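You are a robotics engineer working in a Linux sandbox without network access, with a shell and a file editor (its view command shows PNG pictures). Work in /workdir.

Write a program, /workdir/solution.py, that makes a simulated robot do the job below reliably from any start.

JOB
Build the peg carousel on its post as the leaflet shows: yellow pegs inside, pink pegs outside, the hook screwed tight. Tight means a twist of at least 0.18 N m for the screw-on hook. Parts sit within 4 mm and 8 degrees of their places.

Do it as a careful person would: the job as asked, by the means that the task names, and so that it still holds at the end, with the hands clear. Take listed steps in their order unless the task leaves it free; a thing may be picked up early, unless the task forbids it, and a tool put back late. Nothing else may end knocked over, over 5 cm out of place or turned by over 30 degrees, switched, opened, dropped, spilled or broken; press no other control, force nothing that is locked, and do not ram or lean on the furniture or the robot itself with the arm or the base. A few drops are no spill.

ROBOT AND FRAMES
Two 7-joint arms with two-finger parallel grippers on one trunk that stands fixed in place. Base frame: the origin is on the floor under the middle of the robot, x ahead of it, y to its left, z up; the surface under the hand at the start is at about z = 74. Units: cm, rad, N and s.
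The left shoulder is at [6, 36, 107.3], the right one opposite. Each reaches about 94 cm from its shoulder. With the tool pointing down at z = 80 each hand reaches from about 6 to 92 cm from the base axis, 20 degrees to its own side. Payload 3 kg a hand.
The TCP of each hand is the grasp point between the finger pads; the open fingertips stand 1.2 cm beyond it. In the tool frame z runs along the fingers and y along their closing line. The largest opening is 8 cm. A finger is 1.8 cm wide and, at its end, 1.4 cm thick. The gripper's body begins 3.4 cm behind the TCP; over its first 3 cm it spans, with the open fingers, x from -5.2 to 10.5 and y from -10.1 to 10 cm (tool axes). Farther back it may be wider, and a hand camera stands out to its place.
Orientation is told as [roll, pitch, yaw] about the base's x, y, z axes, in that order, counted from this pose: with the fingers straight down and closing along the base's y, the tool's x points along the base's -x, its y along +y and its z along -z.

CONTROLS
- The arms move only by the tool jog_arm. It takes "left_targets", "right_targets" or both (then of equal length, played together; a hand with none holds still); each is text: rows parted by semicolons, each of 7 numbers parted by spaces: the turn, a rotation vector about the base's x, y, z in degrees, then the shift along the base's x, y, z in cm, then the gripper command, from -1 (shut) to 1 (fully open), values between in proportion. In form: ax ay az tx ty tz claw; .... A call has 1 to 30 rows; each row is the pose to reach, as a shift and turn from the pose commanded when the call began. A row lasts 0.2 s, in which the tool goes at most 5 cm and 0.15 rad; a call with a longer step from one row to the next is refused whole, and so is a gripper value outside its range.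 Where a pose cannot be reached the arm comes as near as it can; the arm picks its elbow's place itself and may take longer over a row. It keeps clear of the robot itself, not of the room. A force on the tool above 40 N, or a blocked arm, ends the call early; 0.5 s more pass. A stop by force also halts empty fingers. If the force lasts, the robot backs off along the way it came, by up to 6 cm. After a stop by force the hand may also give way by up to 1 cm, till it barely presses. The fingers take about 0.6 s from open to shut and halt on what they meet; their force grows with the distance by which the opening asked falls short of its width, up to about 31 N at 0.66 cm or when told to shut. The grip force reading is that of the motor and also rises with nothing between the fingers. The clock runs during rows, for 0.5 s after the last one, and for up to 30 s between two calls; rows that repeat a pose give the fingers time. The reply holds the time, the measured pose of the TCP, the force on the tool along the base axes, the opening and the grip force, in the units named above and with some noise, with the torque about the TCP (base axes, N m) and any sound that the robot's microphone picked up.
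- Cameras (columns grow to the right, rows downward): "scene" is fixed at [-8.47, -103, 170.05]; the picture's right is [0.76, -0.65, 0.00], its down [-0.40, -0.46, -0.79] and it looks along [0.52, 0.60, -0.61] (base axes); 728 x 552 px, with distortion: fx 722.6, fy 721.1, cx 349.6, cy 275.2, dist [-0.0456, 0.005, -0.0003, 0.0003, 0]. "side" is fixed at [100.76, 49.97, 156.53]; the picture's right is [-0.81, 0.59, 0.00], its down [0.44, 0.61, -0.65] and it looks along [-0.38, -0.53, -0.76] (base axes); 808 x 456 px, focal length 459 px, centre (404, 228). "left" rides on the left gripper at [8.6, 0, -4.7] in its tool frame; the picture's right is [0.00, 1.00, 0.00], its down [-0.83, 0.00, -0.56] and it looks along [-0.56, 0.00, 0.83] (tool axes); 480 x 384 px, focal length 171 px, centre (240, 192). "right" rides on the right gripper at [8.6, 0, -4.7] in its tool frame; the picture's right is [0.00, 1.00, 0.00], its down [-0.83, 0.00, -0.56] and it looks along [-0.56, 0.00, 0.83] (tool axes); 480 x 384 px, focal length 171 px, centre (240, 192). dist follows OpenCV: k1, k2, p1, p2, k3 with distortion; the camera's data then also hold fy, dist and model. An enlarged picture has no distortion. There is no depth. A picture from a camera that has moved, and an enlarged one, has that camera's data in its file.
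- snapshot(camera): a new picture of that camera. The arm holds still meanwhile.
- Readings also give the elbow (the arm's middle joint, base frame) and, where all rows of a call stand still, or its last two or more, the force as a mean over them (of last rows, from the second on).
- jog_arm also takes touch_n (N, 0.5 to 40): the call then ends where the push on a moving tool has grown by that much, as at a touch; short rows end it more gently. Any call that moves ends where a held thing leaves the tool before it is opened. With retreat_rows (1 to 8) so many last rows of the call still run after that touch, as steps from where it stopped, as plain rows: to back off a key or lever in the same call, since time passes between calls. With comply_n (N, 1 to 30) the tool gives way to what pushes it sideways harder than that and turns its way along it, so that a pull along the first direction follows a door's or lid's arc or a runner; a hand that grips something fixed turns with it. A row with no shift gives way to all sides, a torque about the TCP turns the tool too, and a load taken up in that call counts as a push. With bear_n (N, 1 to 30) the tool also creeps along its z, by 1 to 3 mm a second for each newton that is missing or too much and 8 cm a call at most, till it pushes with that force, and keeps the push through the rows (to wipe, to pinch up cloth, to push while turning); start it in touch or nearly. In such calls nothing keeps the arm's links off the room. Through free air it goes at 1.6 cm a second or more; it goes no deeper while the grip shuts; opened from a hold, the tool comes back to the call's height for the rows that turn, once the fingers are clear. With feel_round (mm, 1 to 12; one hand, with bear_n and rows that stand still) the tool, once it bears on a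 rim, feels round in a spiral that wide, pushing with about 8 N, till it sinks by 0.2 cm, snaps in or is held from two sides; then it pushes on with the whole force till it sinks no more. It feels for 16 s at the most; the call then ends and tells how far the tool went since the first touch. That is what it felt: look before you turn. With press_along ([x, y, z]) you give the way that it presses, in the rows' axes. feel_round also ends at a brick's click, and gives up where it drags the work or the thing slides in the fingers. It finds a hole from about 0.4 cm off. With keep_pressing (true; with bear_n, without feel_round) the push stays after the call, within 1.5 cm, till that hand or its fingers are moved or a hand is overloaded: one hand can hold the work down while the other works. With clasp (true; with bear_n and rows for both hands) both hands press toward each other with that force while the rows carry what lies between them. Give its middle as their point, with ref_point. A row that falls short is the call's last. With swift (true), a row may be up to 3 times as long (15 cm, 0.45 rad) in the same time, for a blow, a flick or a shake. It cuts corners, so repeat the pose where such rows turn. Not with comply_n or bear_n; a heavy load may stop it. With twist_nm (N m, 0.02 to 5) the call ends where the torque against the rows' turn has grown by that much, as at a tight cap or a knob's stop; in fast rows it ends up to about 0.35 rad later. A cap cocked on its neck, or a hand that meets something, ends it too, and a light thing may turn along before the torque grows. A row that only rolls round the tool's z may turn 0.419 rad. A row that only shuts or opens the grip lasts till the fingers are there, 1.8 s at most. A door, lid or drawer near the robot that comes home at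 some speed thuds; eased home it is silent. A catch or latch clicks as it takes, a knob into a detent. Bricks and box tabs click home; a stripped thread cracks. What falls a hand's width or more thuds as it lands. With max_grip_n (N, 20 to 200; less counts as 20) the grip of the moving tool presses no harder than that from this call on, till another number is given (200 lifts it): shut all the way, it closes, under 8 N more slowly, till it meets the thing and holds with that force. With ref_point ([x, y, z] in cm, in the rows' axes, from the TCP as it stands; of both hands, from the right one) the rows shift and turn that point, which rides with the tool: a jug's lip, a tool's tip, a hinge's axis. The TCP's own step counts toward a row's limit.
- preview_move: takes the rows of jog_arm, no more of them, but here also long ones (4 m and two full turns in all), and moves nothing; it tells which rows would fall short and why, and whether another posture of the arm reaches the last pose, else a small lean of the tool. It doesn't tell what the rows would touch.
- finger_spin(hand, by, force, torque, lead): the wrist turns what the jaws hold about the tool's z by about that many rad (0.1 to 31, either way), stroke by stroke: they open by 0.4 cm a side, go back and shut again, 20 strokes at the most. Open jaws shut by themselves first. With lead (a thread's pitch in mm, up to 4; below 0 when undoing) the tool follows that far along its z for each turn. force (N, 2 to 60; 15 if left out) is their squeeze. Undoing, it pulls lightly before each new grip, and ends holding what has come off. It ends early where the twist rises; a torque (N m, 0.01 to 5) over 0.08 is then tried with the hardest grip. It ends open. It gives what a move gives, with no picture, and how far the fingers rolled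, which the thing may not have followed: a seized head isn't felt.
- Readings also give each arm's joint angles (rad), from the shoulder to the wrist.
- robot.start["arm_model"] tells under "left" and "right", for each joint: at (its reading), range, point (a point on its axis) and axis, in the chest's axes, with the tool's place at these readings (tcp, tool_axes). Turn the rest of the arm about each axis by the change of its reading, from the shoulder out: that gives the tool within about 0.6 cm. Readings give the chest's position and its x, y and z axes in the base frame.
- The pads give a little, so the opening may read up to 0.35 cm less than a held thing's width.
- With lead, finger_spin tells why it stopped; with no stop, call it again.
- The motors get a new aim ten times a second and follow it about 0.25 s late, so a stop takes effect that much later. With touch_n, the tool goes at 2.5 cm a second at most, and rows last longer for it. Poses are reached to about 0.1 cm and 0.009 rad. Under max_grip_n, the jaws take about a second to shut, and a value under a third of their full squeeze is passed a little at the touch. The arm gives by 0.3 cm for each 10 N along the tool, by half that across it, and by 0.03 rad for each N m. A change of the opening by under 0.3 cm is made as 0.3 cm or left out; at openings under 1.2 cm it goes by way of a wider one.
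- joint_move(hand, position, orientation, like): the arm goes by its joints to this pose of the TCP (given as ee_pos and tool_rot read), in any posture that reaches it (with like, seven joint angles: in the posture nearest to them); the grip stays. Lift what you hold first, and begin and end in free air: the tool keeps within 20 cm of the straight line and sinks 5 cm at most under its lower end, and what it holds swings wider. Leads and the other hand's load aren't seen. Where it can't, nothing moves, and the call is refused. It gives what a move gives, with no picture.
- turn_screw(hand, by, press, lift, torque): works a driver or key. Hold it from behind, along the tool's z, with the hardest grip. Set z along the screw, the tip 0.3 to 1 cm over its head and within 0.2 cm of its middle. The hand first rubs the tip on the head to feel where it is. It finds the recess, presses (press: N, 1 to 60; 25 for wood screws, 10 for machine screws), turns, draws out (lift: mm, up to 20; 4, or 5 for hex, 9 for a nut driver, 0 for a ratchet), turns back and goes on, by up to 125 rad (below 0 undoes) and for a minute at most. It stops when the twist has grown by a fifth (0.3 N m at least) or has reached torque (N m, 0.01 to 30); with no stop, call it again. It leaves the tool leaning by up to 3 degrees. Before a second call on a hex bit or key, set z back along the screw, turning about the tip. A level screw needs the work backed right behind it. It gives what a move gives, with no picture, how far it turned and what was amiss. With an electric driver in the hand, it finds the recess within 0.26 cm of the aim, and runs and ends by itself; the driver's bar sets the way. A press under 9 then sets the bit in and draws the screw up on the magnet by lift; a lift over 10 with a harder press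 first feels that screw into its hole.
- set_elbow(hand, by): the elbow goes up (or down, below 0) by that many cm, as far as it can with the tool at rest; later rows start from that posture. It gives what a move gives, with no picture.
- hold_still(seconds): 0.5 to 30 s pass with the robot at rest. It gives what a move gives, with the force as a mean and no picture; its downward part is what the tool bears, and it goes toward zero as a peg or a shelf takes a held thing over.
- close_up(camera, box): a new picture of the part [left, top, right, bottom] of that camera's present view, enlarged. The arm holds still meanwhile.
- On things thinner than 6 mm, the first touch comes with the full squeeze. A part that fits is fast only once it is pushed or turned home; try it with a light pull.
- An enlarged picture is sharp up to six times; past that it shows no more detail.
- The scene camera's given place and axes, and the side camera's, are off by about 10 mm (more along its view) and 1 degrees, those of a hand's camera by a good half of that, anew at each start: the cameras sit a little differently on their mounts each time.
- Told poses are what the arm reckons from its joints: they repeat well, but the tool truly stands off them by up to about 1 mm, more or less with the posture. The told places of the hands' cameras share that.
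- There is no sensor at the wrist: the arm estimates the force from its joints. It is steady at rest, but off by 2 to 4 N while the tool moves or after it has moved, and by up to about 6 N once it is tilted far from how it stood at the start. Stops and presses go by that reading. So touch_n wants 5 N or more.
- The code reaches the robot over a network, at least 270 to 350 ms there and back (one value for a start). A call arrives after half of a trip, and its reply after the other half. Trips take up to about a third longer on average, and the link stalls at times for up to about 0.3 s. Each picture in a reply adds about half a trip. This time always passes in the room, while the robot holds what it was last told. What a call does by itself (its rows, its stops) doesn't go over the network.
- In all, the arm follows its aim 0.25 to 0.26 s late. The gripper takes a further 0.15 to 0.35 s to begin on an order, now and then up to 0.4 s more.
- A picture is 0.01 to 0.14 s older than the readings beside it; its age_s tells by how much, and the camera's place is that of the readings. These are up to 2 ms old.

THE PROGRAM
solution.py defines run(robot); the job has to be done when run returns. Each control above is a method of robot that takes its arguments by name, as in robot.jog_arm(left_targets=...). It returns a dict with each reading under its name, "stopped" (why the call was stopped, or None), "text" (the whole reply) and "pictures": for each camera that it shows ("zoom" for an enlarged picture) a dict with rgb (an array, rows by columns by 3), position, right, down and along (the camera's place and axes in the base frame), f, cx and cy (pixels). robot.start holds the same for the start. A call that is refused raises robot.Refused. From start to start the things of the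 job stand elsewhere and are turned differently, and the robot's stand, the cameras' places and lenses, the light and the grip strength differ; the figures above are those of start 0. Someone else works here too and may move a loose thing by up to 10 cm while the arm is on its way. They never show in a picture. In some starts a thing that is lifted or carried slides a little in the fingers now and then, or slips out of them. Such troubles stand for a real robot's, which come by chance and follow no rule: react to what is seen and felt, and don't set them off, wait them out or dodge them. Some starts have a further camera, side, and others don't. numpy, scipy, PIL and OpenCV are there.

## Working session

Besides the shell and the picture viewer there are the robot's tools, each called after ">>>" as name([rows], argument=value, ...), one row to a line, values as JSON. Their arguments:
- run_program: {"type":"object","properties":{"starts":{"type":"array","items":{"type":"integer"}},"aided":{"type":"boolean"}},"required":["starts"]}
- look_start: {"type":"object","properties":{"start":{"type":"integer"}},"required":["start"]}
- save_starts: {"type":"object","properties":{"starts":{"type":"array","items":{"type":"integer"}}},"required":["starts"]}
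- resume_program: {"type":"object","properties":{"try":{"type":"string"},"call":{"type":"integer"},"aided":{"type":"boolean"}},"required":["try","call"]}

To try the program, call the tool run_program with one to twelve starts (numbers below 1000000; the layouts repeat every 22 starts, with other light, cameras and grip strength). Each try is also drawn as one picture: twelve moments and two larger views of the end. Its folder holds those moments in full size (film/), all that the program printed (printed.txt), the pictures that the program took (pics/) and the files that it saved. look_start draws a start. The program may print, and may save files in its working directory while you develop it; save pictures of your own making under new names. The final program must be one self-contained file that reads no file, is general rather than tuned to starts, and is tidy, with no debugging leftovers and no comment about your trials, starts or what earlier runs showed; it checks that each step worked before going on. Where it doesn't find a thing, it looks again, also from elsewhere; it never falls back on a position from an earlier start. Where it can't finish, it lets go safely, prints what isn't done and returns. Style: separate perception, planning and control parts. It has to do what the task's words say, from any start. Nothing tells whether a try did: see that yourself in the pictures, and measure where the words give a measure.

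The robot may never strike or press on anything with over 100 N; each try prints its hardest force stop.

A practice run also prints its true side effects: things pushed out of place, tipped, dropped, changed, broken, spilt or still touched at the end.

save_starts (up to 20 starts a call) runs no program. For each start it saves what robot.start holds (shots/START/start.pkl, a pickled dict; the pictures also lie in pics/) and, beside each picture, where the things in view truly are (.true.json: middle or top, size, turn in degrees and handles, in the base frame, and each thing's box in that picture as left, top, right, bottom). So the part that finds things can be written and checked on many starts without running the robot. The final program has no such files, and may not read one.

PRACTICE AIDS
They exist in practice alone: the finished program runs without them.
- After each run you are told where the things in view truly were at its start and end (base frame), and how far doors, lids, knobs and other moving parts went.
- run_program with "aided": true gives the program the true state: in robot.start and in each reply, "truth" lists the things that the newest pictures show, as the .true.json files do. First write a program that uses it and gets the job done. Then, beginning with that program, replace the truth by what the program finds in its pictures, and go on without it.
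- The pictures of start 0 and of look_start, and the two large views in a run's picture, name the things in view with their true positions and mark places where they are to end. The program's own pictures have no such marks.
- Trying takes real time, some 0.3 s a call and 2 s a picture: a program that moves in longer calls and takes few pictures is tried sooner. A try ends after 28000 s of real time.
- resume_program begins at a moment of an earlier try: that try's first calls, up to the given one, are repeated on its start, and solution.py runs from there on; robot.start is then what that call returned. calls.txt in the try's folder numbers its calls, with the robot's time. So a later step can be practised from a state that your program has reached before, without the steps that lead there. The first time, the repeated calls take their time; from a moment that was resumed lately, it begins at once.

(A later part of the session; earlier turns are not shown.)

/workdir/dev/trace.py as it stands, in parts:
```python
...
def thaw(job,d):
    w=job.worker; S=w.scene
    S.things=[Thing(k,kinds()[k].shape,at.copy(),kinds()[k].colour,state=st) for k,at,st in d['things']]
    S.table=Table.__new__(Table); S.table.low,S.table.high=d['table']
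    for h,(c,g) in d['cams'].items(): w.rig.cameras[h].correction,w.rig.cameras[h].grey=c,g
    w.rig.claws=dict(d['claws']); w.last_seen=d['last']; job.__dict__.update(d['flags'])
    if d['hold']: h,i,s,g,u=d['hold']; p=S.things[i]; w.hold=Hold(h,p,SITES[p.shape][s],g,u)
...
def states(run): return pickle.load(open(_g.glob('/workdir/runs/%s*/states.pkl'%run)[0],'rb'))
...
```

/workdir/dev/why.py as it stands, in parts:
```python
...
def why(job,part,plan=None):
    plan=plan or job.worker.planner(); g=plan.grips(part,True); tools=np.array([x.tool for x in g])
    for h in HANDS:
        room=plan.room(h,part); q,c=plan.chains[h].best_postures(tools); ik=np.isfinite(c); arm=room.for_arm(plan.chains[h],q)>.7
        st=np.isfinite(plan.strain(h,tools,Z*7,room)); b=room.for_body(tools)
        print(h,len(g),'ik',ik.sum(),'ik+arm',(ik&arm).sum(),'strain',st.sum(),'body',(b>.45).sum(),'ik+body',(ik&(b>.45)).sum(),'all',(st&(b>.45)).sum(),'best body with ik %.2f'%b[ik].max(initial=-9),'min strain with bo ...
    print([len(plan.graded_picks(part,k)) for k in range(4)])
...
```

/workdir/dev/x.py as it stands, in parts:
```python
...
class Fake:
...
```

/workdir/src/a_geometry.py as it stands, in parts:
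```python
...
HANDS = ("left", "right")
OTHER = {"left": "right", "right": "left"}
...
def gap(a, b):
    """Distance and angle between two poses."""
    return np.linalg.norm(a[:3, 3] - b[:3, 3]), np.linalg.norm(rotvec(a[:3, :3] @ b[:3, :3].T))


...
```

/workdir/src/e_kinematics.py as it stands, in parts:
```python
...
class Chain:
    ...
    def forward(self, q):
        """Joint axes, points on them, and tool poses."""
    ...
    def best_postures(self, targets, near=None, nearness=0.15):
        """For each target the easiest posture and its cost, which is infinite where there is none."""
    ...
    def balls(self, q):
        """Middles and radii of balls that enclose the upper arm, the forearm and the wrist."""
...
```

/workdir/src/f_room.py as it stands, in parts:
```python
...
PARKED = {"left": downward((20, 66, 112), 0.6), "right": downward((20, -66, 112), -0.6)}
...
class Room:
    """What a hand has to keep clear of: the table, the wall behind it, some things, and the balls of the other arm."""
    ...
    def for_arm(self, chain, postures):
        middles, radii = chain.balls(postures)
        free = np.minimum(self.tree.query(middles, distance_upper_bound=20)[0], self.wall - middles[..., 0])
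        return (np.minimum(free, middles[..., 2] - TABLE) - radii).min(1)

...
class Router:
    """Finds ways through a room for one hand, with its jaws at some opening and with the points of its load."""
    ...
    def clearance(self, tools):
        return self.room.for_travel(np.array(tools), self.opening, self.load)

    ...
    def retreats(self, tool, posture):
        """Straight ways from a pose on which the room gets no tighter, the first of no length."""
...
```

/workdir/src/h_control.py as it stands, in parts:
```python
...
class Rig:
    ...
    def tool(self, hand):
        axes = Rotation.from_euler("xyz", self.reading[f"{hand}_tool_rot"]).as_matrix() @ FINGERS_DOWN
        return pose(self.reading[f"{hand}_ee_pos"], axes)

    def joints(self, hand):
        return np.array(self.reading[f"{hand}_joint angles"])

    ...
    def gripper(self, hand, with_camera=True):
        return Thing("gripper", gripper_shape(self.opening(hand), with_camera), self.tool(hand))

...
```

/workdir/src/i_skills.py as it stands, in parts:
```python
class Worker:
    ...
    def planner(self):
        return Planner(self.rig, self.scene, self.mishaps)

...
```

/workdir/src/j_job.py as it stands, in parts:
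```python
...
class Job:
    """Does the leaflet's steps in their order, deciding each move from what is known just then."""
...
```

View /workdir/runs/031_start22/film.png

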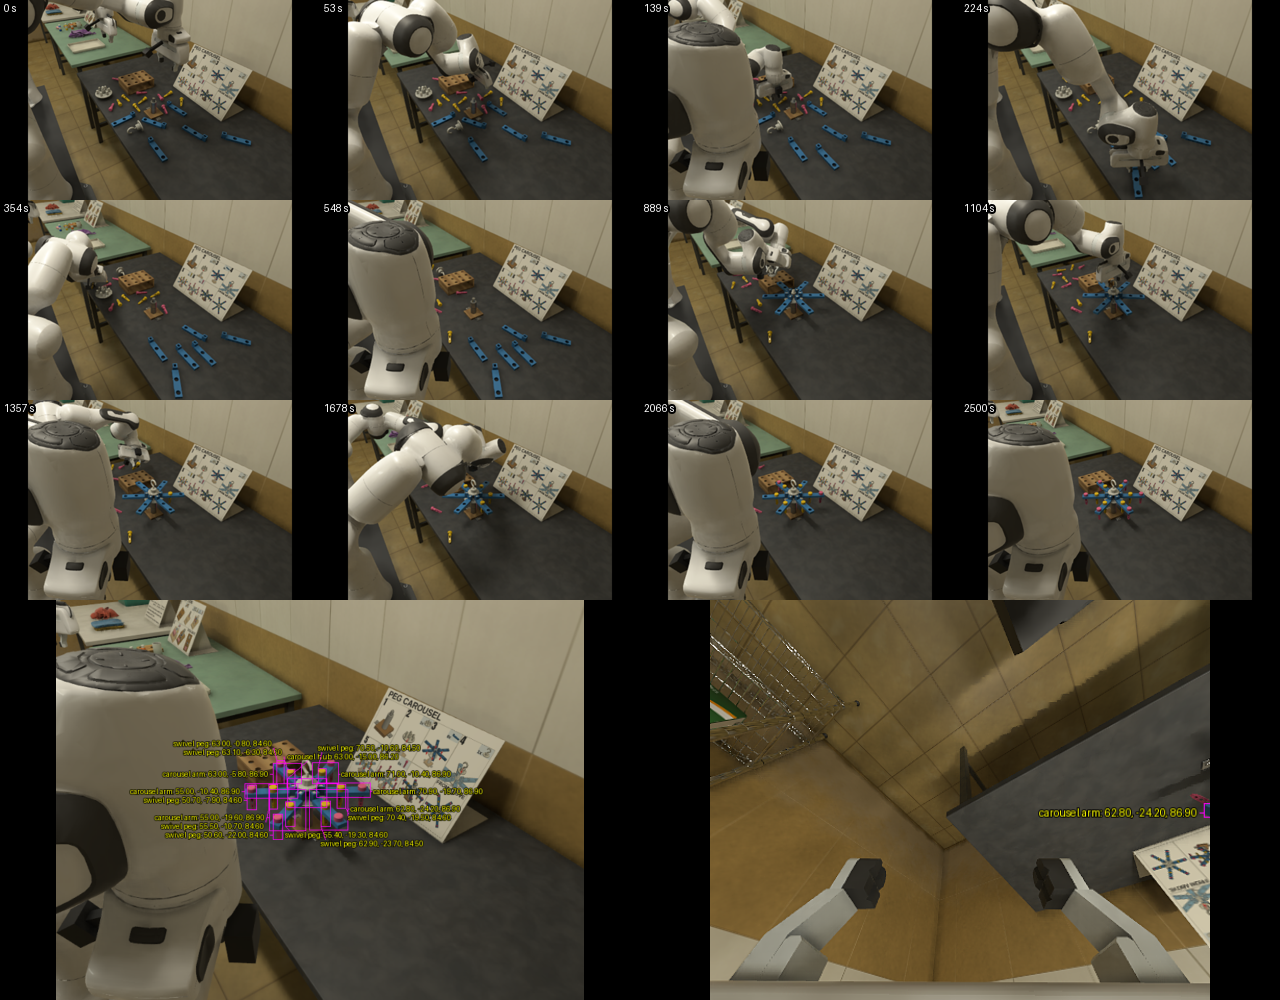

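```bash
cd /workdir; cat dev/why.py; for s in 22 31 24; do echo == $s; grep -n -E "screw_hook|twist|turn_carousel|!!|inspect|push" runs/031_start$s/log.txt | cut -c1-170 | head -70; done
```

```text
import sys; _a=sys.argv; sys.argv=['x']
exec(open('/workdir/dev/plansim.py').read().split("if __name__")[0]); sys.argv=_a
def begun(n):
    job=Job(Fake(n)); d=pickle.load(open(f'/workdir/data/state_{n}.pkl','rb')); thaw(job,d); job.worker.rig.reading=d['reading']; return job
def nearest(job,p): return min(job.scene.things,key=lambda t:np.linalg.norm(t.middle[:2]-p))
def why(job,part,plan=None):
    plan=plan or job.worker.planner(); g=plan.grips(part,True); tools=np.array([x.tool for x in g])
    for h in HANDS:
        room=plan.room(h,part); q,c=plan.chains[h].best_postures(tools); ik=np.isfinite(c); arm=room.for_arm(plan.chains[h],q)>.7
        st=np.isfinite(plan.strain(h,tools,Z*7,room)); b=room.for_body(tools)
        print(h,len(g),'ik',ik.sum(),'ik+arm',(ik&arm).sum(),'strain',st.sum(),'body',(b>.45).sum(),'ik+body',(ik&(b>.45)).sum(),'all',(st&(b>.45)).sum(),'best body with ik %.2f'%b[ik].max(initial=-9),'min strain with body %.2f'%c[b>.45].min(initial=99))
    print([len(plan.graded_picks(part,k)) for k in range(4)])
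def hard(job):
    """parts that no hand could pick with only the fixtures (and the carousel) about"""
    S=job.scene; parts=S.loose_parts(); plan=job.worker.planner(); bare=plan.among([t for t in S.things if t not in parts]); out=[]
    for p in parts:
        b=bare.best_pick([p])
        if b is None or b.cost>2.2: out.append((p,b))
    return out
if __name__=='__main__':
    for n in map(int,sys.argv[1:]):
        job=begun(n); rack=job.scene.the('rack')
        for p,b in hard(job): print(n,p.kind,p.middle.round(1),p.at[:3,2 if p.shape.rolls else 0].round(2),'rack gap %.1f'%rack.distance(p.skin()).min(),'leaflet gap %.1f'%job.scene.the('leaflet').distance(p.skin()).min(),'reach %.0f'%min(np.linalg.norm((p.middle-c.points[0])[:2]) for c in job.worker.rig.chains.values()),b and brief(b)[-24:],flush=True)
== 22
51:   !! the yellow peg isn't in the right hand
136:   !! the arm isn't in the right hand
184:#486 t930 r979 screw_hook
186:      twist -0.01 yaw 15 z 95.48 open 0.85
187:      twist 0.10 yaw -75 z 95.41 open 0.85
188:      twist -0.01 yaw 102 z 95.38 open 0.85
189:      twist 0.03 yaw 12 z 95.31 open 0.85
191:      twist -0.01 yaw -14 z 95.30 open 0.85
192:      twist 0.02 yaw -75 z 95.26 open 0.85
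193:      twist 0.02 yaw 15 z 95.23 open 0.85
195:      twist 0.00 yaw -72 z 95.18 open 0.85
196:      twist 0.01 yaw -75 z 95.18 open 0.83
198:      twist 0.02 yaw 76 z 95.17 open 0.83
199:      twist 0.02 yaw -14 z 95.15 open 0.83
200:      twist -0.02 yaw -75 z 95.11 open 0.83
201:      twist -0.03 yaw 15 z 95.04 open 0.83
203:      twist -0.01 yaw -60 z 94.98 open 0.83
205:      twist 0.02 yaw -66 z 94.98 open 0.83
206:      twist 0.04 yaw -75 z 94.98 open 0.83
208:      twist 0.09 yaw 94 z 95.00 open 0.81
210:      twist 0.02 yaw 93 z 95.01 open 0.81
212:      twist 0.17 yaw 91 z 95.02 open 0.81
214:      twist 0.17 yaw 90 z 95.02 open 0.78
216:      twist 0.28 yaw 89 z 95.03 open 0.78
218:      twist 0.29 yaw 88 z 95.02 open 0.78
220:      twist 0.23 yaw 88 z 95.03 open 0.78
222:      twist 0.28 yaw 87 z 95.05 open 0.78
224:      twist 0.33 yaw 87 z 95.06 open 0.76
226:#629 t1222 r1368 inspect
233:      twist_on_post -0.3 [-0.4, -0.4, 0.4, -0.5, -0.3, -0.5]
301:   !! the yellow peg isn't in the right hand
342:   !! the pink peg isn't in the left hand
435:#1174 t2427 r2484 inspect
458:      twist_on_post 1.9 [1.0, 2.8, 2.4, 1.3, 1.9, 1.8]
459:#1192 t2459 r2507 turn_carousel 0.032727297971518056
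462:#1202 t2475 r2525 inspect
485:      twist_on_post -0.3 [-1.1, 0.8, 0.3, -0.9, -0.3, -0.4]
== 31
122:#332 t662 r739 screw_hook
124:      twist 0.13 yaw 30 z 95.60 open 0.78
125:      twist 0.01 yaw 27 z 95.60 open 0.78
127:      twist 0.00 yaw 6 z 95.58 open 0.78
128:      twist 0.01 yaw -60 z 95.55 open 0.78
130:      twist -0.01 yaw 108 z 95.49 open 0.78
131:      twist 0.02 yaw 18 z 95.46 open 0.78
132:      twist 0.05 yaw -60 z 95.40 open 0.78
134:      twist 0.01 yaw 105 z 95.43 open 0.74
135:      twist 0.03 yaw 15 z 95.37 open 0.74
136:      twist 0.03 yaw -60 z 95.30 open 0.74
138:      twist -0.01 yaw 91 z 95.26 open 0.78
140:      twist 0.00 yaw 8 z 95.23 open 0.78
141:      twist 0.02 yaw -60 z 95.15 open 0.74
143:      twist 0.00 yaw 104 z 95.15 open 0.78
144:      twist 0.07 yaw 14 z 95.10 open 0.78
146:      twist 0.00 yaw -56 z 95.02 open 0.78
148:      twist 0.04 yaw -58 z 95.02 open 0.78
150:      twist 0.10 yaw -59 z 95.02 open 0.78
152:      twist 0.02 yaw 119 z 95.01 open 0.78
154:      twist 0.00 yaw 117 z 95.01 open 0.78
156:      twist 0.08 yaw 115 z 95.01 open 0.78
158:      twist 0.19 yaw 114 z 95.04 open 0.78
160:      twist 0.26 yaw 114 z 95.05 open 0.78
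162:      twist 0.28 yaw 113 z 95.05 open 0.78
164:      twist 0.33 yaw 113 z 95.05 open 0.78
166:#478 t964 r1087 inspect
173:      twist_on_post -1.9 [-1.9, -1.8, -1.8, -1.8, -1.7, -2.5]
174:#490 t977 r1100 turn_carousel -0.03343207740763258
177:#500 t995 r1115 inspect
184:      twist_on_post -0.1 [-0.1, 0.1, -0.2, 0.0, 0.2, -0.8]
248:   !! the yellow peg isn't in the left hand
382:#1015 t2115 r2224 push left pink peg [69.36 18.9  74.83] from [69.45 14.23 81.21] by [ 0.   19.73  0.  ] tilt0 cost0.72
406:#1076 t2232 r2331 inspect
430:      twist_on_post 4.0 [4.1, 3.8, 4.2, 4.7, 4.7, 2.8]
431:#1091 t2253 r2347 turn_carousel 0.06
434:#1101 t2268 r2364 inspect
457:      twist_on_post 0.7 [0.9, 0.4, 0.9, 1.2, 1.4, -0.6]
== 24
46:   !! the yellow peg isn't where it was
134:#341 t616 r727 screw_hook
136:      twist -0.02 yaw -136 z 95.53 open 0.84
137:      twist 0.00 yaw -150 z 95.53 open 0.84
138:      twist 0.01 yaw -4 z 95.47 open 0.84
140:   !! the hook isn't screwed down
141:#368 t675 r774 screw_hook
144:      twist -0.01 yaw -28 z 95.38 open 0.84
145:      twist 0.07 yaw -92 z 95.38 open 0.84
146:      twist 0.11 yaw -2 z 95.29 open 0.84
147:      twist 0.06 yaw -5 z 95.29 open 0.84
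148:      twist -0.02 yaw -85 z 95.25 open 0.84
150:      twist -0.01 yaw 72 z 95.26 open 0.84
151:      twist 0.03 yaw -17 z 95.20 open 0.84
153:      twist 0.01 yaw -22 z 95.21 open 0.84
155:      twist 0.00 yaw -49 z 95.17 open 0.84
156:      twist 0.01 yaw -84 z 95.17 open 0.84
157:      twist 0.03 yaw 6 z 95.06 open 0.84
159:      twist 0.00 yaw -40 z 95.04 open 0.84
161:      twist 0.00 yaw -50 z 95.03 open 0.84
162:      twist 0.03 yaw -84 z 95.03 open 0.84
163:      twist 0.07 yaw 6 z 94.96 open 0.84
165:      twist 0.22 yaw -52 z 94.96 open 0.80
167:      twist 0.21 yaw -53 z 94.97 open 0.80
168:      twist 0.44 yaw -56 z 94.97 open 0.84
170:#477 t904 r1025 inspect
177:      twist_on_post -2.1 [-1.3, -1.6, -3.4, -2.8, -2.0, -1.5]
178:#489 t922 r1039 turn_carousel -0.03704513331678869
181:#502 t947 r1058 inspect
188:      twist_on_post -0.1 [0.9, 0.4, -1.7, -0.9, -0.1, 0.7]
233:   !! the right hand has no free way
235:   !! the right hand has no free way
237:   !! the right hand has no free way
239:   !! the right hand has no free way
241:   !! the right hand has no free way
243:   !! the right hand has no free way
```

```bash
cd /workdir; echo == 24; sed -n '134,141p;222,236p' runs/031_start24/log.txt | cut -c1-330; echo == 42; grep -n -B3 -A1 -E '!!' runs/031_start42/log.txt | cut -c1-330 | head -70
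```

```text
== 24
#341 t616 r727 screw_hook
      #344 refit hook agree 0.90 moved [-0.06 -0.03  0.  ] tilt 0.2 turn 0.2
      twist -0.02 yaw -136 z 95.53 open 0.84
      twist 0.00 yaw -150 z 95.53 open 0.84
      twist 0.01 yaw -4 z 95.47 open 0.84
      #368 refit hook agree 0.90 moved [ 0.16 -0.02 -0.01] tilt 0.3 turn 0.8
   !! the hook isn't screwed down
#368 t675 r774 screw_hook
#603 t1160 r1275 hand_over to right [0.   0.   0.22] [55.29 14.99 92.82]
      #609 see_in_hand yellow peg agree 0.93 moved [-0.04  0.14  0.01] tilt 0.9 turn 2.4
      shut 2.08 force 35.0 [3.2 0.1 1.1]
      #617 see_in_hand yellow peg agree 0.95 moved [-0.    0.03  0.09] tilt 0.6 turn 4.6
#617 t1192 r1302 mount on arm [65.56 -0.65 88.02] tilt15 cost0.29
      #623 see_in_hand yellow peg agree 0.95 moved [-0.12 -0.03 -0.07] tilt 0.1 turn 4.4
      #623 refit arm agree 0.94 moved [-0.01  0.06 -0.01] tilt 0.1 turn 0.2
      #625 see_in_hand yellow peg agree 0.96 moved [-0.02 -0.05  0.04] tilt 0.1 turn 1.3
      #625 refit arm agree 0.94 moved [ 0.01 -0.   -0.01] tilt 0.1 turn 0.1
      #631 refit yellow peg agree 0.78 moved [-0.12 -0.1   0.23] tilt 0.5 turn 3.7
#631 t1219 r1337 pick left yellow peg site(0, 0, -3.1) [70.76 46.19 75.64] tilt15 open3.4 cost0.34
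   !! the right hand has no free way
#632 t1227 r1347 pick left yellow peg site(0, 0, -3.1) [70.76 46.19 75.64] tilt15 open3.4 cost0.34
   !! the right hand has no free way
#633 t1236 r1361 pick left yellow peg site(0, 0, -3.1) [70.76 46.19 75.64] tilt15 open3.4 cost0.34
== 42
152-      twist 0.00 yaw -158 z 95.66 open 0.75
153-      twist 0.03 yaw -27 z 95.62 open 0.77
154-      #420 refit hook agree 0.92 moved [0.04 0.05 0.02] tilt 0.2 turn 0.4
155:   !! the hook isn't screwed down
156-#420 t788 r875 screw_hook
--
165-      twist 0.05 yaw -79 z 95.39 open 0.77
166-      twist 0.02 yaw 88 z 95.40 open 0.77
167-      #469 refit hook agree 0.94 moved [ 0.08  0.03 -0.03] tilt 0.4 turn 0.9
168:   !! the hook isn't screwed down
169-#469 t884 r960 screw_hook
--
177-      twist 0.02 yaw -175 z 95.05 open 0.78
178-      twist 0.04 yaw -47 z 94.94 open 0.82
179-      #523 refit hook agree 0.91 moved [-0.11  0.04  0.04] tilt 0.3 turn 0.8
180:   !! the hook isn't screwed down
181-#523 t1014 r1105 screw_hook
--
217-      shut 1.36 force 45.0 [ 1.1 -2.  -0.2]
218-      #597 see_in_hand yellow peg agree 0.95 moved [-0.03 -0.05 -0.05] tilt 0.8 turn 1.5
219-#597 t1126 r1254 hand_over to right [0.   0.   0.22] [ 44.88 -24.01  83.8 ]
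220:   !! the left hand has no free way
221-#598 t1135 r1267 hand_over to right [0.   0.   0.22] [ 50.33 -23.96  83.8 ]
--
224-      #613 see_in_hand yellow peg agree 0.95 moved [ 0.04 -0.07  0.09] tilt 0.2 turn 0.9
225-#613 t1166 r1294 mount on arm [43.14 18.91 88.1 ] tilt15 cost0.33
226-      preview right hand would fall short: row 19, 20 (row 19: the arm would meet the other arm; short by 2.9 cm and 0.175 rad; no clear posture reaches the last pose from here; it does with the tool turned by [0.07, 0.244, -0.052] rad about the base axes)
227:   !! the right hand didn't get to its goal (out of reach)
228-#622 t1183 r1311 mount on arm [50.7   5.6  88.09] tilt15 cost0.37
--
242-      shut 2.05 force 45.2 [-0.4  3.7  2.3]
243-      #669 see_in_hand yellow peg agree 0.85 moved [ 0.05  0.12 -0.05] tilt 0.9 turn 6.1
244-#669 t1294 r1427 mount on arm [43.13 18.77 88.14] tilt0 cost0.07
245:   !! the right hand has no free way
246-#673 t1308 r1438 mount on arm [42.91  1.21 88.15] tilt1 cost0.08
--
287-#774 t1520 r1648 put_down left yellow peg site(0, 0, -0.6) [40.36 61.4  76.08] tilt14 open3.6 cost0.15
288-      #777 see_in_hand yellow peg agree 1.00 moved [-0.25 -0.07 -0.05] tilt 8.1 turn 8.1
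289-      #783 refit yellow peg agree 0.47 moved [1.23 0.47 0.03] tilt 4.8 turn 26.3
290:   !! the yellow peg isn't where it was
291-#784 t1539 r1664 pick left yellow peg site(0, 0, -2.75) [37.72 59.79 75.52] tilt0 open3.4 cost0.17
--
306-      #842 see_in_hand yellow peg agree 0.95 moved [-0.03 -0.17  0.09] tilt 0.2 turn 0.5
307-#842 t1663 r1776 mount on arm [35.45 14.55 87.96] tilt1 cost0.06
308-      preview right hand would fall short: row 20 (row 20: the arm would meet the other arm; short by 0.3 cm and 0.017 rad; no clear posture reaches the last pose from here; it does with the tool turned by [-0.105, 0.244, 0.0] rad about the base axes)
309:   !! the right hand didn't get to its goal (out of reach)
```

```bash
cd /workdir; cat dev/x.py; cat src/e_kinematics.py; sed -n '136,142p' runs/031_start24/log.txt; grep -n -E "^ *(35[0-9]|36[0-9])" runs/031_start24/calls.txt | cut -c1-200 | head -30
```

```text
exec(open('/workdir/dev/head.py').read())
def start0(robot):
    if not robot.start.get('pictures') or 'left' not in robot.start['pictures']: robot.start['pictures']=pickle.load(open('/workdir/shots/0/start.pkl','rb'))['pictures']
    rig=Rig(robot)
    for h in HANDS:
        if rig.reading[h+'_finger_force']>10: rig.claws[h]=-1
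    rig.cameras['left']=Camera(pose((-0.466,0.091,-0.272),rot(np.radians([0.081,-0.16,0.334]))),np.array([56.,56,53]))
    rig.cameras['right']=Camera(pose((0.43,-0.48,-0.87),rot(np.radians([0.28,0.53,0.29]))),np.array([58.,56,52]))
    return rig
def down(p,yaw=0,pitch=0): return pose(p,rot(Z*yaw)@rot(Y*pitch)@FINGERS_DOWN)
def go(rig,h,T):
    q,c=rig.chains[h].best_postures(T,rig.joints(h)); ok=False
    try: ok=rig.swing(h,T,q[0])
    except Trouble:
        q0=rig.joints(h); print('refused dq',q[0]-q0); m=(q0+q[0])/2; rig.swing(h,rig.chains[h].forward(m)[2][0],m); ok=rig.swing(h,T,q[0])
    if not ok: print('swing failed',h,c,rig.reading['text'][:300])
def st(rig,h,tag=''):
    r=rig.reading; print(tag,h,rig.tool(h)[:3,3],'F',rig.force(h),'T',np.array(r[h+'_ft_torque']),'op',r[h+'_opening'],r[h+'_finger_force'],r['stopped'])
from tri import load
from mont import mont
def draw(view,things,others=(),reach=0.15):
    im=view.rgb[...,::-1].copy()
    for t in things:
        e=measure_edges(t,view,reach,[o for o in (*things,*others) if o is not t])
        if e is None: continue
        for p,w,o in zip(view.project(e.points)[0],e.weight,e.offset):
            cv2.circle(im,(int((p[0]-.5)*16),int((p[1]-.5)*16)),16,(0,255,0) if w>.2 and abs(o)<.05 else (0,0,255),-1,cv2.LINE_AA,4)
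    return im
CL=lambda:Camera(pose((-0.466,0.091,-0.272),rot(np.radians([0.081,-0.16,0.334]))),np.array([56.,56,53]))
CR=lambda:Camera(pose((0.43,-0.48,-0.87),rot(np.radians([0.28,0.53,0.29]))),np.array([58.,56,52]))
def inhand(rig,h,K,g,tag=''):
    t=rig.tool(h); v=rig.view(h,apply(t@g,K.shape.middle),6.5); res=[]
    for a in np.arange(-.3,.31,.06):
      for dz in(-.4,0,.4):
        k=Thing(K.kind,K.shape,t@pose((0,0,dz))@turn(Y*a)@g,None); fit([k],[v],looseness(.5,.5,.1,.1),reaches=(.25,.15,.1)); res.append((edge_agreement(k,[v]),k))
    e,k=max(res,key=lambda r:r[0]); d=inverse(t)@k.at; print(tag,'%.2f'%e,d[:3,3],d[:3,2],apply(d,(0,0,7.1)),rig.opening(h)); return d
def outline(view,things,scale=1.5,others=(),label=False):
    im=cv2.resize(view.rgb[...,::-1].copy(),None,fx=scale,fy=scale,interpolation=cv2.INTER_CUBIC)
    for t in things:
        i,p,_,_=edges_in_view(t,view,[o for o in (*things,*others) if o is not t])
        for u in view.project(p)[0]*scale: im[int(u[1]),int(u[0])]=(0,255,0)
    return im
class Fake:
    def __init__(s,n): s.start=pickle.load(open(f'/workdir/shots/{n}/start.pkl','rb'))
def survey_views(n):
    rig=Rig(Fake(n)); out=[]
    for a,h,p,b in pickle.load(open('/workdir/data/survey_%d.pkl'%n,'rb')):
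        v=View(p,rig.cameras[h],[Thing('gripper',gripper_shape(8,False),b[0]),Thing('gripper',gripper_shape(8),b[1])]); v.tag=a; v.hand=h; out.append(v)
        if a=='station': rig.cameras[h].grey=table_grey(v)
    return rig,out
def truth(n):
    import json,glob
    th={}
    for f in glob.glob(f'/workdir/shots/{n}/pics/*.true.json'):
        for t in json.load(open(f))['things']: th[(t['name'],*t['centre'])]=t
    return list(th.values())
def perceive(n,verbose=True):
    rig,vs=survey_views(n); wide=vs[:4]; t0=time.time()
    S=Scene(); S.table=Table(wide); S.discover(wide,S.FIXTURES,1)
    S.calibrate(vs,list(rig.cameras.values())); S.discover(vs)
    if verbose: report(n,rig,S,time.time()-t0)
    return rig,vs,S
def report(n,rig,S,dt=0):
    errs=[]
    for t in truth(n):
        c=[x for x in S.things if x.kind.split()[-1]==t['name'].split()[-1]]
        errs.append(min([np.linalg.norm(x.middle-t['centre']) for x in c],default=99))
    ag=[(edge_agreement(t,t.views,near(t,S.things,12)),t.kind) for t in S.things if t.kind!='leaflet']
    print(n,'miss',[(k.name,k.count-len(S.of(k.name))) for k in S.missing()],'err med %.2f max %.2f'%(np.median(errs),max(errs)),'worst agree %.2f %s'%min(ag),'post',*[(t.at[:2,3].round(1).tolist(),round(float(np.degrees(yaw_of(t.at))),1)) for t in S.of('post')],'%.0fs'%dt)
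def cached(n):
    rig,vs=survey_views(n); cams,ths=pickle.load(open('/tmp/p%d.pkl'%n,'rb'))
    for h in HANDS: rig.cameras[h].correction=cams[h].correction
    S=Scene(); S.table=Table(vs[:4]); S.things=[Thing(k,kinds()[k].shape,at,kinds()[k].colour) for k,at in ths]
    return rig,vs,S
def refresh(n):
    rig,vs,S=perceive(n); f='/workdir/data/state_%d.pkl'%n; d=pickle.load(open(f,'rb'))
    d['things']=[(t.kind,t.at,t.state) for t in S.things]; d['cams']={h:(c.correction,c.grey) for h,c in rig.cameras.items()}; d['table']=(S.table.low,S.table.high)
    pickle.dump(d,open(f,'wb')); return rig,vs,S
def cached(n):
    rig,vs=survey_views(n); d=pickle.load(open('/workdir/data/state_%d.pkl'%n,'rb'))
    for h in HANDS: rig.cameras[h].correction=d['cams'][h][0]
    S=Scene(); S.table=Table(vs[:4]); S.things=[Thing(k,kinds()[k].shape,at,kinds()[k].colour) for k,at,_ in d['things']]
    return rig,vs,S
def run_views(run,count=None,cams=None):
    import json
    cams=cams or {h:Camera() for h in HANDS}; out=[]; tools=dict(PARKED)
    for f in sorted(_g.glob('/workdir/runs/%s/pics/*.png'%run)):
        h=f[:-4].split('_')[-1]
        if h not in HANDS: continue
        j=json.load(open(f[:-4]+'.json')); p=dict(j,rgb=cv2.imread(f)[...,::-1].copy())
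        v=View(p,cams[h]); v.hand=h; v.name=os.path.basename(f); tools[h]=v.told@inverse(CAMERA_MOUNT); v.tools=dict(tools); out.append(v)
        if len(out)==count: break
    for k,v in enumerate(out):
        t=out[min(k|1,len(out)-1)].tools
        v.blockers=[Thing('gripper',gripper_shape(8,False),v.tools[v.hand]),Thing('gripper',gripper_shape(8),t[OTHER[v.hand]])]
    for v in out[2:4]: v.camera.grey=table_grey(v)
    return out
def crop(v,c,rad,things=(),size=240):
    p,d=v.project(np.array(c,float)); r=rad*v.f/d; k=size/2/r; h=size/2
    im=cv2.warpAffine(v.rgb[...,::-1].copy(),np.array([[k,0,h-(p[0]-.5)*k],[0,k,h-(p[1]-.5)*k]]),(size,size),flags=cv2.INTER_CUBIC)
    for t in things:
        if np.linalg.norm(t.middle-c)<rad*2+t.shape.radius:
            for u in (v.project(edges_in_view(t,v,near(t,things,12))[1])[0]-p)*k+h:
                if 0<=u[0]<size and 0<=u[1]<size: im[int(u[1]),int(u[0])]=(0,255,0)
    return im
def crops(vs,c,rad,things=(),count=3):
    c=np.array(c,float); ok=[v for v in vs if v.frames(c[None],10)[0] and not v.blocked(c[None])[0]]
    ims=[crop(v,c,rad,things) for v in sorted(ok,key=lambda v:np.linalg.norm(v.eye-c)/v.f**.5)[:count]]
    return ims+[np.zeros((240,240,3),np.uint8)]*(count-len(ims))
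def planview(S,title='',k=4.0,marks=()):
    im=np.full((int(95*k),int(170*k),3),60,np.uint8); P=lambda p:np.stack([(80-np.asarray(p)[...,1])*k,(112-np.asarray(p)[...,0])*k],-1)
    cv2.rectangle(im,tuple(P(S.table.low).astype(int)),tuple(P(S.table.high).astype(int)),(110,110,110),1)
    col=dict(blue=(230,140,60),pink=(170,90,255),yellow=(0,220,240),white=(235,235,235),wood=(70,130,180))
    for t in sorted(S.things,key=lambda t:t.middle[2]):
        for s in t.shape.solids: cv2.fillConvexPoly(im,(cv2.convexHull(P(apply(t.at,s.rings.reshape(-1,3))).astype(np.float32))*4).astype(np.int32),col[t.colour],cv2.LINE_AA,2)
    for m in marks: cv2.circle(im,tuple(P(m).astype(int)),int(6*k),(0,0,255),1)
    for x in range(20,111,20): cv2.putText(im,str(x),(0,int((112-x)*k)+4),0,.35,(255,255,255))
    for y in range(-80,81,20): cv2.putText(im,str(y),(int((80-y)*k)-8,im.shape[0]-3),0,.35,(255,255,255))
    cv2.putText(im,str(title),(30,14),0,.5,(0,255,0)); return im


# ======================================================================================================================
# Planning, part 1: the arms' postures, and the room that the robot needs
# ======================================================================================================================

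def rotation_errors(targets, actual):
    return Rotation.from_matrix(targets @ actual.transpose(0, 2, 1)).as_rotvec()


class Chain:
    """One arm's kinematics, for many postures at a time."""
    EASY = np.array([0.0, 0.2, 0.0, 1.9, 0.0, 1.2, -0.78])
    STIFFNESS = np.array([0.05, 0.02, 0.3, 0.0, 0.12, 0.03, 0.02])
    STRAIGHT_ELBOW = 0.6
    FOREARM = np.array([(0, 0, 6.2), (0, 7.5, 6.2), (8, 8, 5.5), (15, 5.5, 6), (20, 1, 6.8), (26, 0, 7), (32, 0, 7.5)])

    def __init__(self, model, chest):
        self.zero = np.array(model["at"])
        self.low, self.high = np.array(model["range"]).T
        self.low[3] = max(self.low[3], self.STRAIGHT_ELBOW)
        self.points = apply(chest, model["point"])
        self.axes = unit(model["axis"]) @ chest[:3, :3].T
        self.tool = chest @ pose(model["tcp"], Rotation.from_matrix(np.transpose(model["tool_axes"])).as_matrix())
        self.cross = np.array([np.cross(np.eye(3), axis) for axis in self.axes])

    def forward(self, q):
        """Joint axes, points on them, and tool poses."""
        change = np.atleast_2d(q) - self.zero
        axes, points = np.empty((2, len(change), 7, 3))
        link = np.tile(np.eye(4), (len(change), 1, 1))
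        step = link.copy()
        for i, cross in enumerate(self.cross):
            axes[:, i] = link[:, :3, :3] @ self.axes[i]
            points[:, i] = link[:, :3, :3] @ self.points[i] + link[:, :3, 3]
            angle = change[:, i, None, None]
            step[:, :3, :3] = np.eye(3) + np.sin(angle) * cross + (1 - np.cos(angle)) * (cross @ cross)
            step[:, :3, 3] = self.points[i] - step[:, :3, :3] @ self.points[i]
            link = link @ step
        return axes, points, link @ self.tool

    def strain(self, q):
        """A cost for awkward postures and for nearness to the joints' limits, with its gradient."""
        low, high = np.maximum(self.low + 0.4 - q, 0), np.maximum(q - self.high + 0.4, 0)
        cost = (self.STIFFNESS * (q - self.EASY) ** 2 + 12 * (low ** 2 + high ** 2)).sum(-1)
        return cost, 2 * self.STIFFNESS * (q - self.EASY) + 24 * (high - low)

    def solve(self, targets, seeds, rounds=12, relax=0.0):
        """Postures near the seeds that reach the targets, and whether each does."""
        q = np.array(seeds, float).reshape(-1, 7)
        targets = np.broadcast_to(targets, (len(q), 4, 4))
        for left in range(rounds, -1, -1):
            axes, points, tools = self.forward(q)
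            error = np.hstack([(targets[:, :3, 3] - tools[:, :3, 3]) / 30, rotation_errors(targets[:, :3, :3], tools[:, :3, :3])])
            if not left:
                break
            slope = np.concatenate([np.cross(axes, tools[:, None, :3, 3] - points) / 30, axes], axis=2)
            wish = (-relax * (left > 4) * self.strain(q)[1]).clip(-0.15, 0.15)
            rest = error - np.einsum("nij,ni->nj", slope, wish)
            square = slope.transpose(0, 2, 1) @ slope + 1e-3 * np.eye(6)
            step = wish + (slope @ np.linalg.solve(square, rest[..., None]))[..., 0]
            q = (q + step / np.maximum(np.abs(step).max(1, keepdims=True) / 0.4, 1)).clip(self.low + 0.05, self.high - 0.05)
        return q, np.abs(error).max(1) < 0.005

    def best_postures(self, targets, near=None, nearness=0.15):
        """For each target the easiest posture and its cost, which is infinite where there is none."""
        targets = np.reshape(targets, (-1, 4, 4))
        seeds = [self.EASY + (swing, 0, -swing, 0, 0, 0, roll) for swing in (0, -0.9, 0.9) for roll in (-2, 0, 2)]
        seeds = np.array(seeds + ([] if near is None else [near]))
        q, reached = self.solve(np.repeat(targets, len(seeds), axis=0), np.tile(seeds, (len(targets), 1)), 32, 0.5)
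        cost = self.strain(q)[0] + (0 if near is None else nearness * np.abs(q - near).max(1))
        cost = np.where(reached, cost, np.inf).reshape(len(targets), -1)
        best = cost.argmin(1)
        rows = np.arange(len(targets))
        return q.reshape(len(targets), -1, 7)[rows, best], cost[rows, best]

    def follow(self, q, targets):
        """The postures along a series of near poses, starting from q; None where the arm can't follow."""
        out = []
        for target in targets:
            found, reached = self.solve(target, q, 9, 0.1)
            if not reached[0] or np.abs(found[0] - q).max() > 1.2:
                return None
            q = found[0]
            out.append(q)
        return np.array(out)

    def balls(self, q):
        """Middles and radii of balls that enclose the upper arm, the forearm and the wrist."""
        axes, points, tools = self.forward(q)
        shoulder, upper, elbow, wrist, flange = (points[:, i] for i in (1, 2, 3, 5, 6))
        middles = [shoulder + share * (upper - shoulder) for share in (0.4, 0.7, 1.0)] + [elbow]
        backward = axes[:, 4] * np.sign(axes[0, 4] @ (elbow - wrist)[0])
        middles += [wrist + back * backward - aside * axes[:, 5] for back, aside, _ in self.FOREARM]
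        middles += [flange - 10.7 * tools[:, :3, 2]]
        return np.stack(middles, axis=1), np.array([8, 8, 9, 10, *self.FOREARM[:, 2], 6.5])


class BodyField:
    """Distances from the gripper's body, looked up in a grid."""
    LOW, HIGH, CELL, FAR = np.array([-10, -15, -29]), np.array([16, 15, 1.5]), 0.25, 4.0

    def __init__(self):
        xs, ys, zs = (np.arange(a, b + 0.01, self.CELL) for a, b in zip(self.LOW, self.HIGH))
        plane = np.stack(np.meshgrid(ys, zs, indexing="ij"), -1).reshape(-1, 2)
        slices = [GRIPPER_BODY.distance(np.column_stack([np.full(len(plane), x), plane])) for x in xs]
        self.grid = np.minimum(np.reshape(slices, (len(xs), len(ys), len(zs))), self.FAR).astype(np.float32)
        self.top = np.array(self.grid.shape) - 1

    def __call__(self, points):
        cell = ((points - self.LOW.astype(np.float32)) / np.float32(self.CELL) + np.float32(0.5)).astype(np.int32)
        return self.grid[tuple(cell[..., i].clip(0, self.top[i]) for i in range(3))]


@lru_cache(None)
def body_field():
    return BodyField()


def in_tool_frames(tools, points):
    return (points.astype(np.float32) - tools[:, None, :3, 3].astype(np.float32)) @ tools[:, :3, :3].astype(np.float32)


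def batches(tools, points):
    size = max(1, 400000 // max(len(points), 1))
    return [slice(start, start + size) for start in range(0, len(tools), size)]


def near_tools(tools, points, reach):
    places = tools[:, :3, 3]
    return points[((points > places.min(0) - reach) & (points < places.max(0) + reach)).all(1)]


def body_clearance(tools, points):
    """For each tool pose, how near the gripper's body comes to any of the points (4 cm at most)."""
    points = near_tools(tools, points, 30)
    if not len(points):
        return np.full(len(tools), BodyField.FAR)
    return np.concatenate([body_field()(in_tool_frames(tools[part], points)).min(1) for part in batches(tools, points)])


def finger_clearance(tools, openings, points):
    """For each tool pose, how near the fingers come to any of the points (3 cm at most)."""
    points = near_tools(tools, points, 10)
    openings = np.broadcast_to(openings, len(tools))
    out = np.full(len(tools), 3.0)
    for part in batches(tools, points) if len(points) else ():
        local = in_tool_frames(tools[part], points)
        x, y, z = np.abs(local[..., 0]), np.abs(local[..., 1]) - openings[part, None].astype(np.float32) / 2, local[..., 2]
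        thickness = np.minimum(1.42 + 0.34 * (FINGER_REACH - z), 2.56)
        outside = np.maximum(np.maximum(x - 0.95, np.maximum(-y, y - thickness)), np.maximum(z - FINGER_REACH, -3.4 - z))
        out[part] = np.minimum(outside.min(1), 3.0)
    return out


def fingertip_depth(tools, openings):
    """How far the fingers reach below the TCP."""
    up, half = tools[:, 2, :3], np.asarray(openings) / 2
    tip = np.abs(up[:, 0]) * 0.8 + np.abs(up[:, 1]) * (half + 1.42) - up[:, 2] * FINGER_REACH
    knuckle = np.abs(up[:, 0]) * 1.05 + np.abs(up[:, 1]) * (half + 2.56) + up[:, 2] * 2.15
    return np.maximum(tip, knuckle)
      twist -0.02 yaw -136 z 95.53 open 0.84
      twist 0.00 yaw -150 z 95.53 open 0.84
      twist 0.01 yaw -4 z 95.47 open 0.84
      #368 refit hook agree 0.90 moved [ 0.16 -0.02 -0.01] tilt 0.3 turn 0.8
   !! the hook isn't screwed down
#368 t675 r774 screw_hook
      #374 refit hook agree 0.93 moved [-0.13 -0.04 -0.07] tilt 0.2 turn 0.6
350:350 639.3 s jog_arm
351:351 640.6 s hold_still
352:352 642.2 s jog_arm
353:353 644.0 s jog_arm
354:354 645.3 s hold_still
355:355 646.9 s jog_arm
356:356 648.2 s hold_still
357:357 650.0 s jog_arm
358:358 655.9 s jog_arm
359:359 657.9 s jog_arm
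360:360 660.7 s jog_arm
361:361 662.0 s hold_still
362:362 663.6 s jog_arm
363:363 664.9 s hold_still
364:364 666.5 s jog_arm
365:365 671.6 s jog_arm
366:366 673.6 s jog_arm
367:367 674.8 s jog_arm
368:368 675.1 s close_up
369:369 675.9 s preview_move
```

```bash
cd /workdir; cat > dev/st.py <<'EOF'
import sys; _a=sys.argv; sys.argv=['x']
exec(open('/workdir/dev/why.py').read().split("if __name__=='__main__':\n    for n in map")[0]); sys.argv=_a
def at(run,call=None):
    """the job as it stood at a move boundary of a run"""
    ss=states(run); d=ss[-1] if call is None else [s for s in ss if s['call']==call][-1]
    job=Job(Fake(int(run.split('start')[1])%22)); thaw(job,d); job.worker.rig.reading=d['reading']; return job
EOF
cat > /tmp/a.py <<'EOF'
exec(open('/workdir/dev/st.py').read())
for run,calls in (('031_start24',(341,368,477,631)),('031_start42',(420,469,523,597,613,622,669,842))):
  for c in calls:
    j=at(run,c); r=j.worker.rig
    print(run,c,*[(h,r.tool(h)[:3,3].round(1).tolist(),round(np.degrees(r.reading[h+'_tool_rot'][2])),r.joints(h).round(2).tolist()) for h in HANDS if gap(r.tool(h),PARKED[h])[0]>2])
print(r.chains['left'].low,r.chains['left'].high)
print({h:r.chains[h].best_postures(PARKED[h])[0].round(2) for h in HANDS}, r.joints('left'),r.reading['left_elbow'])
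EOF
python /tmp/a.py
```

```text
031_start24 341 ('left', [57.9, -5.3, 100.7], 135, [0.23, 0.48, 0.53, 1.64, -0.28, 1.13, -3.09])
031_start24 368 ('left', [57.7, -5.2, 98.8], 118, [1.64, 1.52, -1.8, 1.61, 1.51, 1.79, 2.07])
031_start24 477 ('right', [57.8, -4.8, 101.0], -56, [-1.44, -0.72, 1.77, 1.9, 0.77, 1.19, 1.03])
031_start24 631 ('right', [65.6, -0.5, 92.8], 72, [-1.8, -1.43, 1.59, 1.25, 1.19, 1.7, -1.18])
031_start42 420 ('left', [43.0, 10.1, 101.7], 136, [-1.06, -1.6, 1.19, 2.34, 1.33, 1.85, 2.07])
031_start42 469 ('left', [43.0, 10.2, 101.5], 136, [-1.07, -1.6, 1.2, 2.34, 1.32, 1.85, 2.07])
031_start42 523 ('left', [43.1, 10.1, 101.0], 136, [-1.07, -1.6, 1.21, 2.34, 1.33, 1.84, 2.07])
031_start42 597 ('left', [37.4, -12.8, 82.6], -150, [-1.01, -1.13, 1.91, 2.0, 1.27, 1.1, -2.35])
031_start42 613 ('left', [51.1, -17.4, 85.7], -67, [-1.66, -1.0, 2.18, 1.76, 1.91, 1.37, -1.7]) ('right', [51.9, -28.6, 87.5], -112, [-0.65, 0.39, 0.55, 2.26, 0.71, 1.11, 1.1])
031_start42 622 ('right', [48.6, 9.3, 98.0], 84, [0.64, 0.45, 0.22, 1.66, -0.12, 1.28, -0.56])
031_start42 669 ('left', [49.5, -18.9, 89.4], -76, [-1.99, -1.16, 2.26, 1.21, 1.66, 1.94, -1.41]) ('right', [45.4, -29.9, 90.4], 26, [0.91, 0.37, -1.16, 2.48, 1.21, 1.54, -1.8])
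031_start42 842 ('left', [48.6, -18.1, 86.0], -92, [-1.83, -1.02, 2.28, 1.52, 1.61, 1.61, -1.84]) ('right', [44.0, -29.1, 87.2], -135, [0.84, 0.14, -0.98, 2.67, 1.35, 1.09, 0.88])
[-2.86 -1.73 -2.86  0.6  -2.86 -0.58 -3.65] [2.86 1.73 2.86 3.04 2.86 3.12 2.08]
{'left': array([[-0.97, -0.73, -0.14,  2.6 , -0.1 ,  1.27, -0.44]]), 'right': array([[-0.97, -0.73, -0.14,  2.6 , -0.1 ,  1.27, -0.44]])} [-1.83 -1.02  2.28  1.52  1.61  1.61 -1.84] [19.69, 8.82, 119.2]
```

```bash
cd /workdir; cat > /tmp/a.py <<'EOF'
exec(open('/workdir/dev/st.py').read())
def dbg(j,hand,target,opening=8):
    rig=j.worker.rig; hold=j.worker.hold; other=OTHER[hand]; P=j.worker.planner()
    things,load=[*P.things,rig.gripper(other)],None
    if hold and hold.hand==hand: load=hold.load
    room=Room(things,P.wall,P.chains[other].balls(rig.joints(other))); ch=P.chains[hand]; R=Router(ch,room,opening,load)
    q=rig.joints(hand); final,c=ch.best_postures(target,q); print('q',q,'final',final[0],c,'other',rig.joints(other),rig.reading[other+'_elbow'], 'elbow',rig.reading[hand+'_elbow'])
    print('retreats',len(R.retreats(rig.tool(hand),q)),len(R.retreats(target,final[0])))
    sh=np.linspace(0,1,12)[:,None]; b=q+sh*(final[0]-q); arc=ch.forward(b)[2]
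    print(arc[:,:3,3].T); print('arm',room.for_arm(ch,b)); print('clear',R.clearance(arc))
    return R,q,final[0]
j=at('031_start24'); dbg(j,'right',PARKED['right'])
for s in states('031_start24')[-22:]: print(s['call'],*[np.round(s['reading'][h+'_joint angles'],1) for h in HANDS])
EOF
python /tmp/a.py
```

```text
q [-1.79 -1.29  1.48  1.2   1.1   1.87 -1.19] final [-1.   -0.73 -0.11  2.6  -0.08  1.27 -0.46] [0.31] other [-1.99 -0.95  0.66  2.57  0.53  1.43 -1.04] [19.5, 18.0, 131.01] elbow [20.58, -8.29, 116.71]
retreats 3 5
[[ 63.68  63.9   62.32  59.12  54.67  49.4   43.76  38.13  32.81  27.97  23.7   20.  ]
 [ -0.55  -6.21 -12.72 -20.01 -27.91 -36.07 -44.06 -51.39 -57.6  -62.27 -65.12 -66.  ]
 [104.69 113.64 122.13 129.39 134.75 137.81 138.36 136.47 132.41 126.61 119.61 112.  ]]
arm [-1.52 -3.77 -2.98 -1.54  1.45  4.7   7.01  9.76 33.31 33.8  34.27 34.72]
clear [3. 3. 3. 3. 3. 3. 3. 3. 3. 3. 3. 3.]
312 [-0.8 -0.8 -0.3  2.6 -0.2  1.3 -0.3] [-0.4  0.1  0.5  2.6 -0.1  0.7 -0. ]
326 [-0.1  0.5 -0.   1.7  0.7  1.7 -1.5] [ 0.   0.9  0.8  1.5  0.5  1.1 -0.9]
341 [ 0.2  0.5  0.5  1.6 -0.3  1.1 -3.1] [-1.2 -0.7  0.1  2.6  0.   1.3 -0.6]
368 [ 1.6  1.5 -1.8  1.6  1.5  1.8  2.1] [-1.2 -0.7  0.   2.6  0.   1.3 -0.6]
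477 [ 1.   1.  -2.4  2.6  0.6  1.5 -1.1] [-1.4 -0.7  1.8  1.9  0.8  1.2  1. ]
516 [ 1.3  0.9 -2.6  2.6  0.5  1.4 -1. ] [-1.9 -0.8  2.   1.9  0.7  1.4 -0.2]
527 [ 0.4  1.  -0.4  1.3  0.4  1.  -2.8] [-1.5 -0.8  0.3  2.6  0.2  1.3 -0.7]
541 [ 0.4  0.3 -0.4  2.1  1.   1.4 -2. ] [-1.6 -1.   1.9  1.8  1.8  1.6  1.5]
554 [-0.7 -0.8 -0.4  2.6 -0.3  1.3 -0.3] [-1.9 -1.2  1.8  1.4  1.1  1.7 -0.5]
564 [ 0.   0.5 -0.2  2.   0.1  0.6  1.9] [-2.1 -1.   0.7  2.6  0.6  1.5 -1.1]
580 [-0.9  0.5  1.   2.1  0.4  1.2 -2.2] [-1.1 -1.2  1.7  2.   2.2  1.  -1.5]
593 [-1.8 -0.8  0.5  2.6  0.4  1.3 -0.9] [-1.4 -1.1  1.6  2.2  1.5  1.1 -1.2]
603 [-2.1 -0.9  2.   2.3  1.2  0.9  0.6] [-1.9 -0.9  0.6  2.6  0.4  1.4 -1. ]
617 [-2.2 -0.5  2.1  2.1  1.2  1.6 -2.1] [-1.6 -1.1  1.7  1.8  2.   1.8  1.6]
631 [-2.  -1.   0.7  2.6  0.5  1.4 -1. ] [-1.8 -1.4  1.6  1.3  1.2  1.7 -1.2]
632 [-2.  -1.   0.7  2.6  0.5  1.4 -1. ] [-1.8 -1.4  1.6  1.3  1.2  1.7 -1.2]
633 [-2.  -1.   0.7  2.6  0.5  1.4 -1. ] [-1.8 -1.3  1.5  1.2  1.1  1.8 -1.2]
634 [-2.  -1.   0.7  2.6  0.5  1.4 -1. ] [-1.8 -1.3  1.5  1.2  1.1  1.9 -1.2]
634 [-2.  -1.   0.7  2.6  0.5  1.4 -1. ] [-1.8 -1.3  1.5  1.2  1.1  1.9 -1.2]
634 [-2.  -1.   0.7  2.6  0.5  1.4 -1. ] [-1.8 -1.3  1.5  1.2  1.1  1.9 -1.2]
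634 [-2.  -1.   0.7  2.6  0.5  1.4 -1. ] [-1.8 -1.3  1.5  1.2  1.1  1.9 -1.2]
634 [-2.  -1.   0.7  2.6  0.5  1.4 -1. ] [-1.8 -1.3  1.5  1.2  1.1  1.9 -1.2]
```

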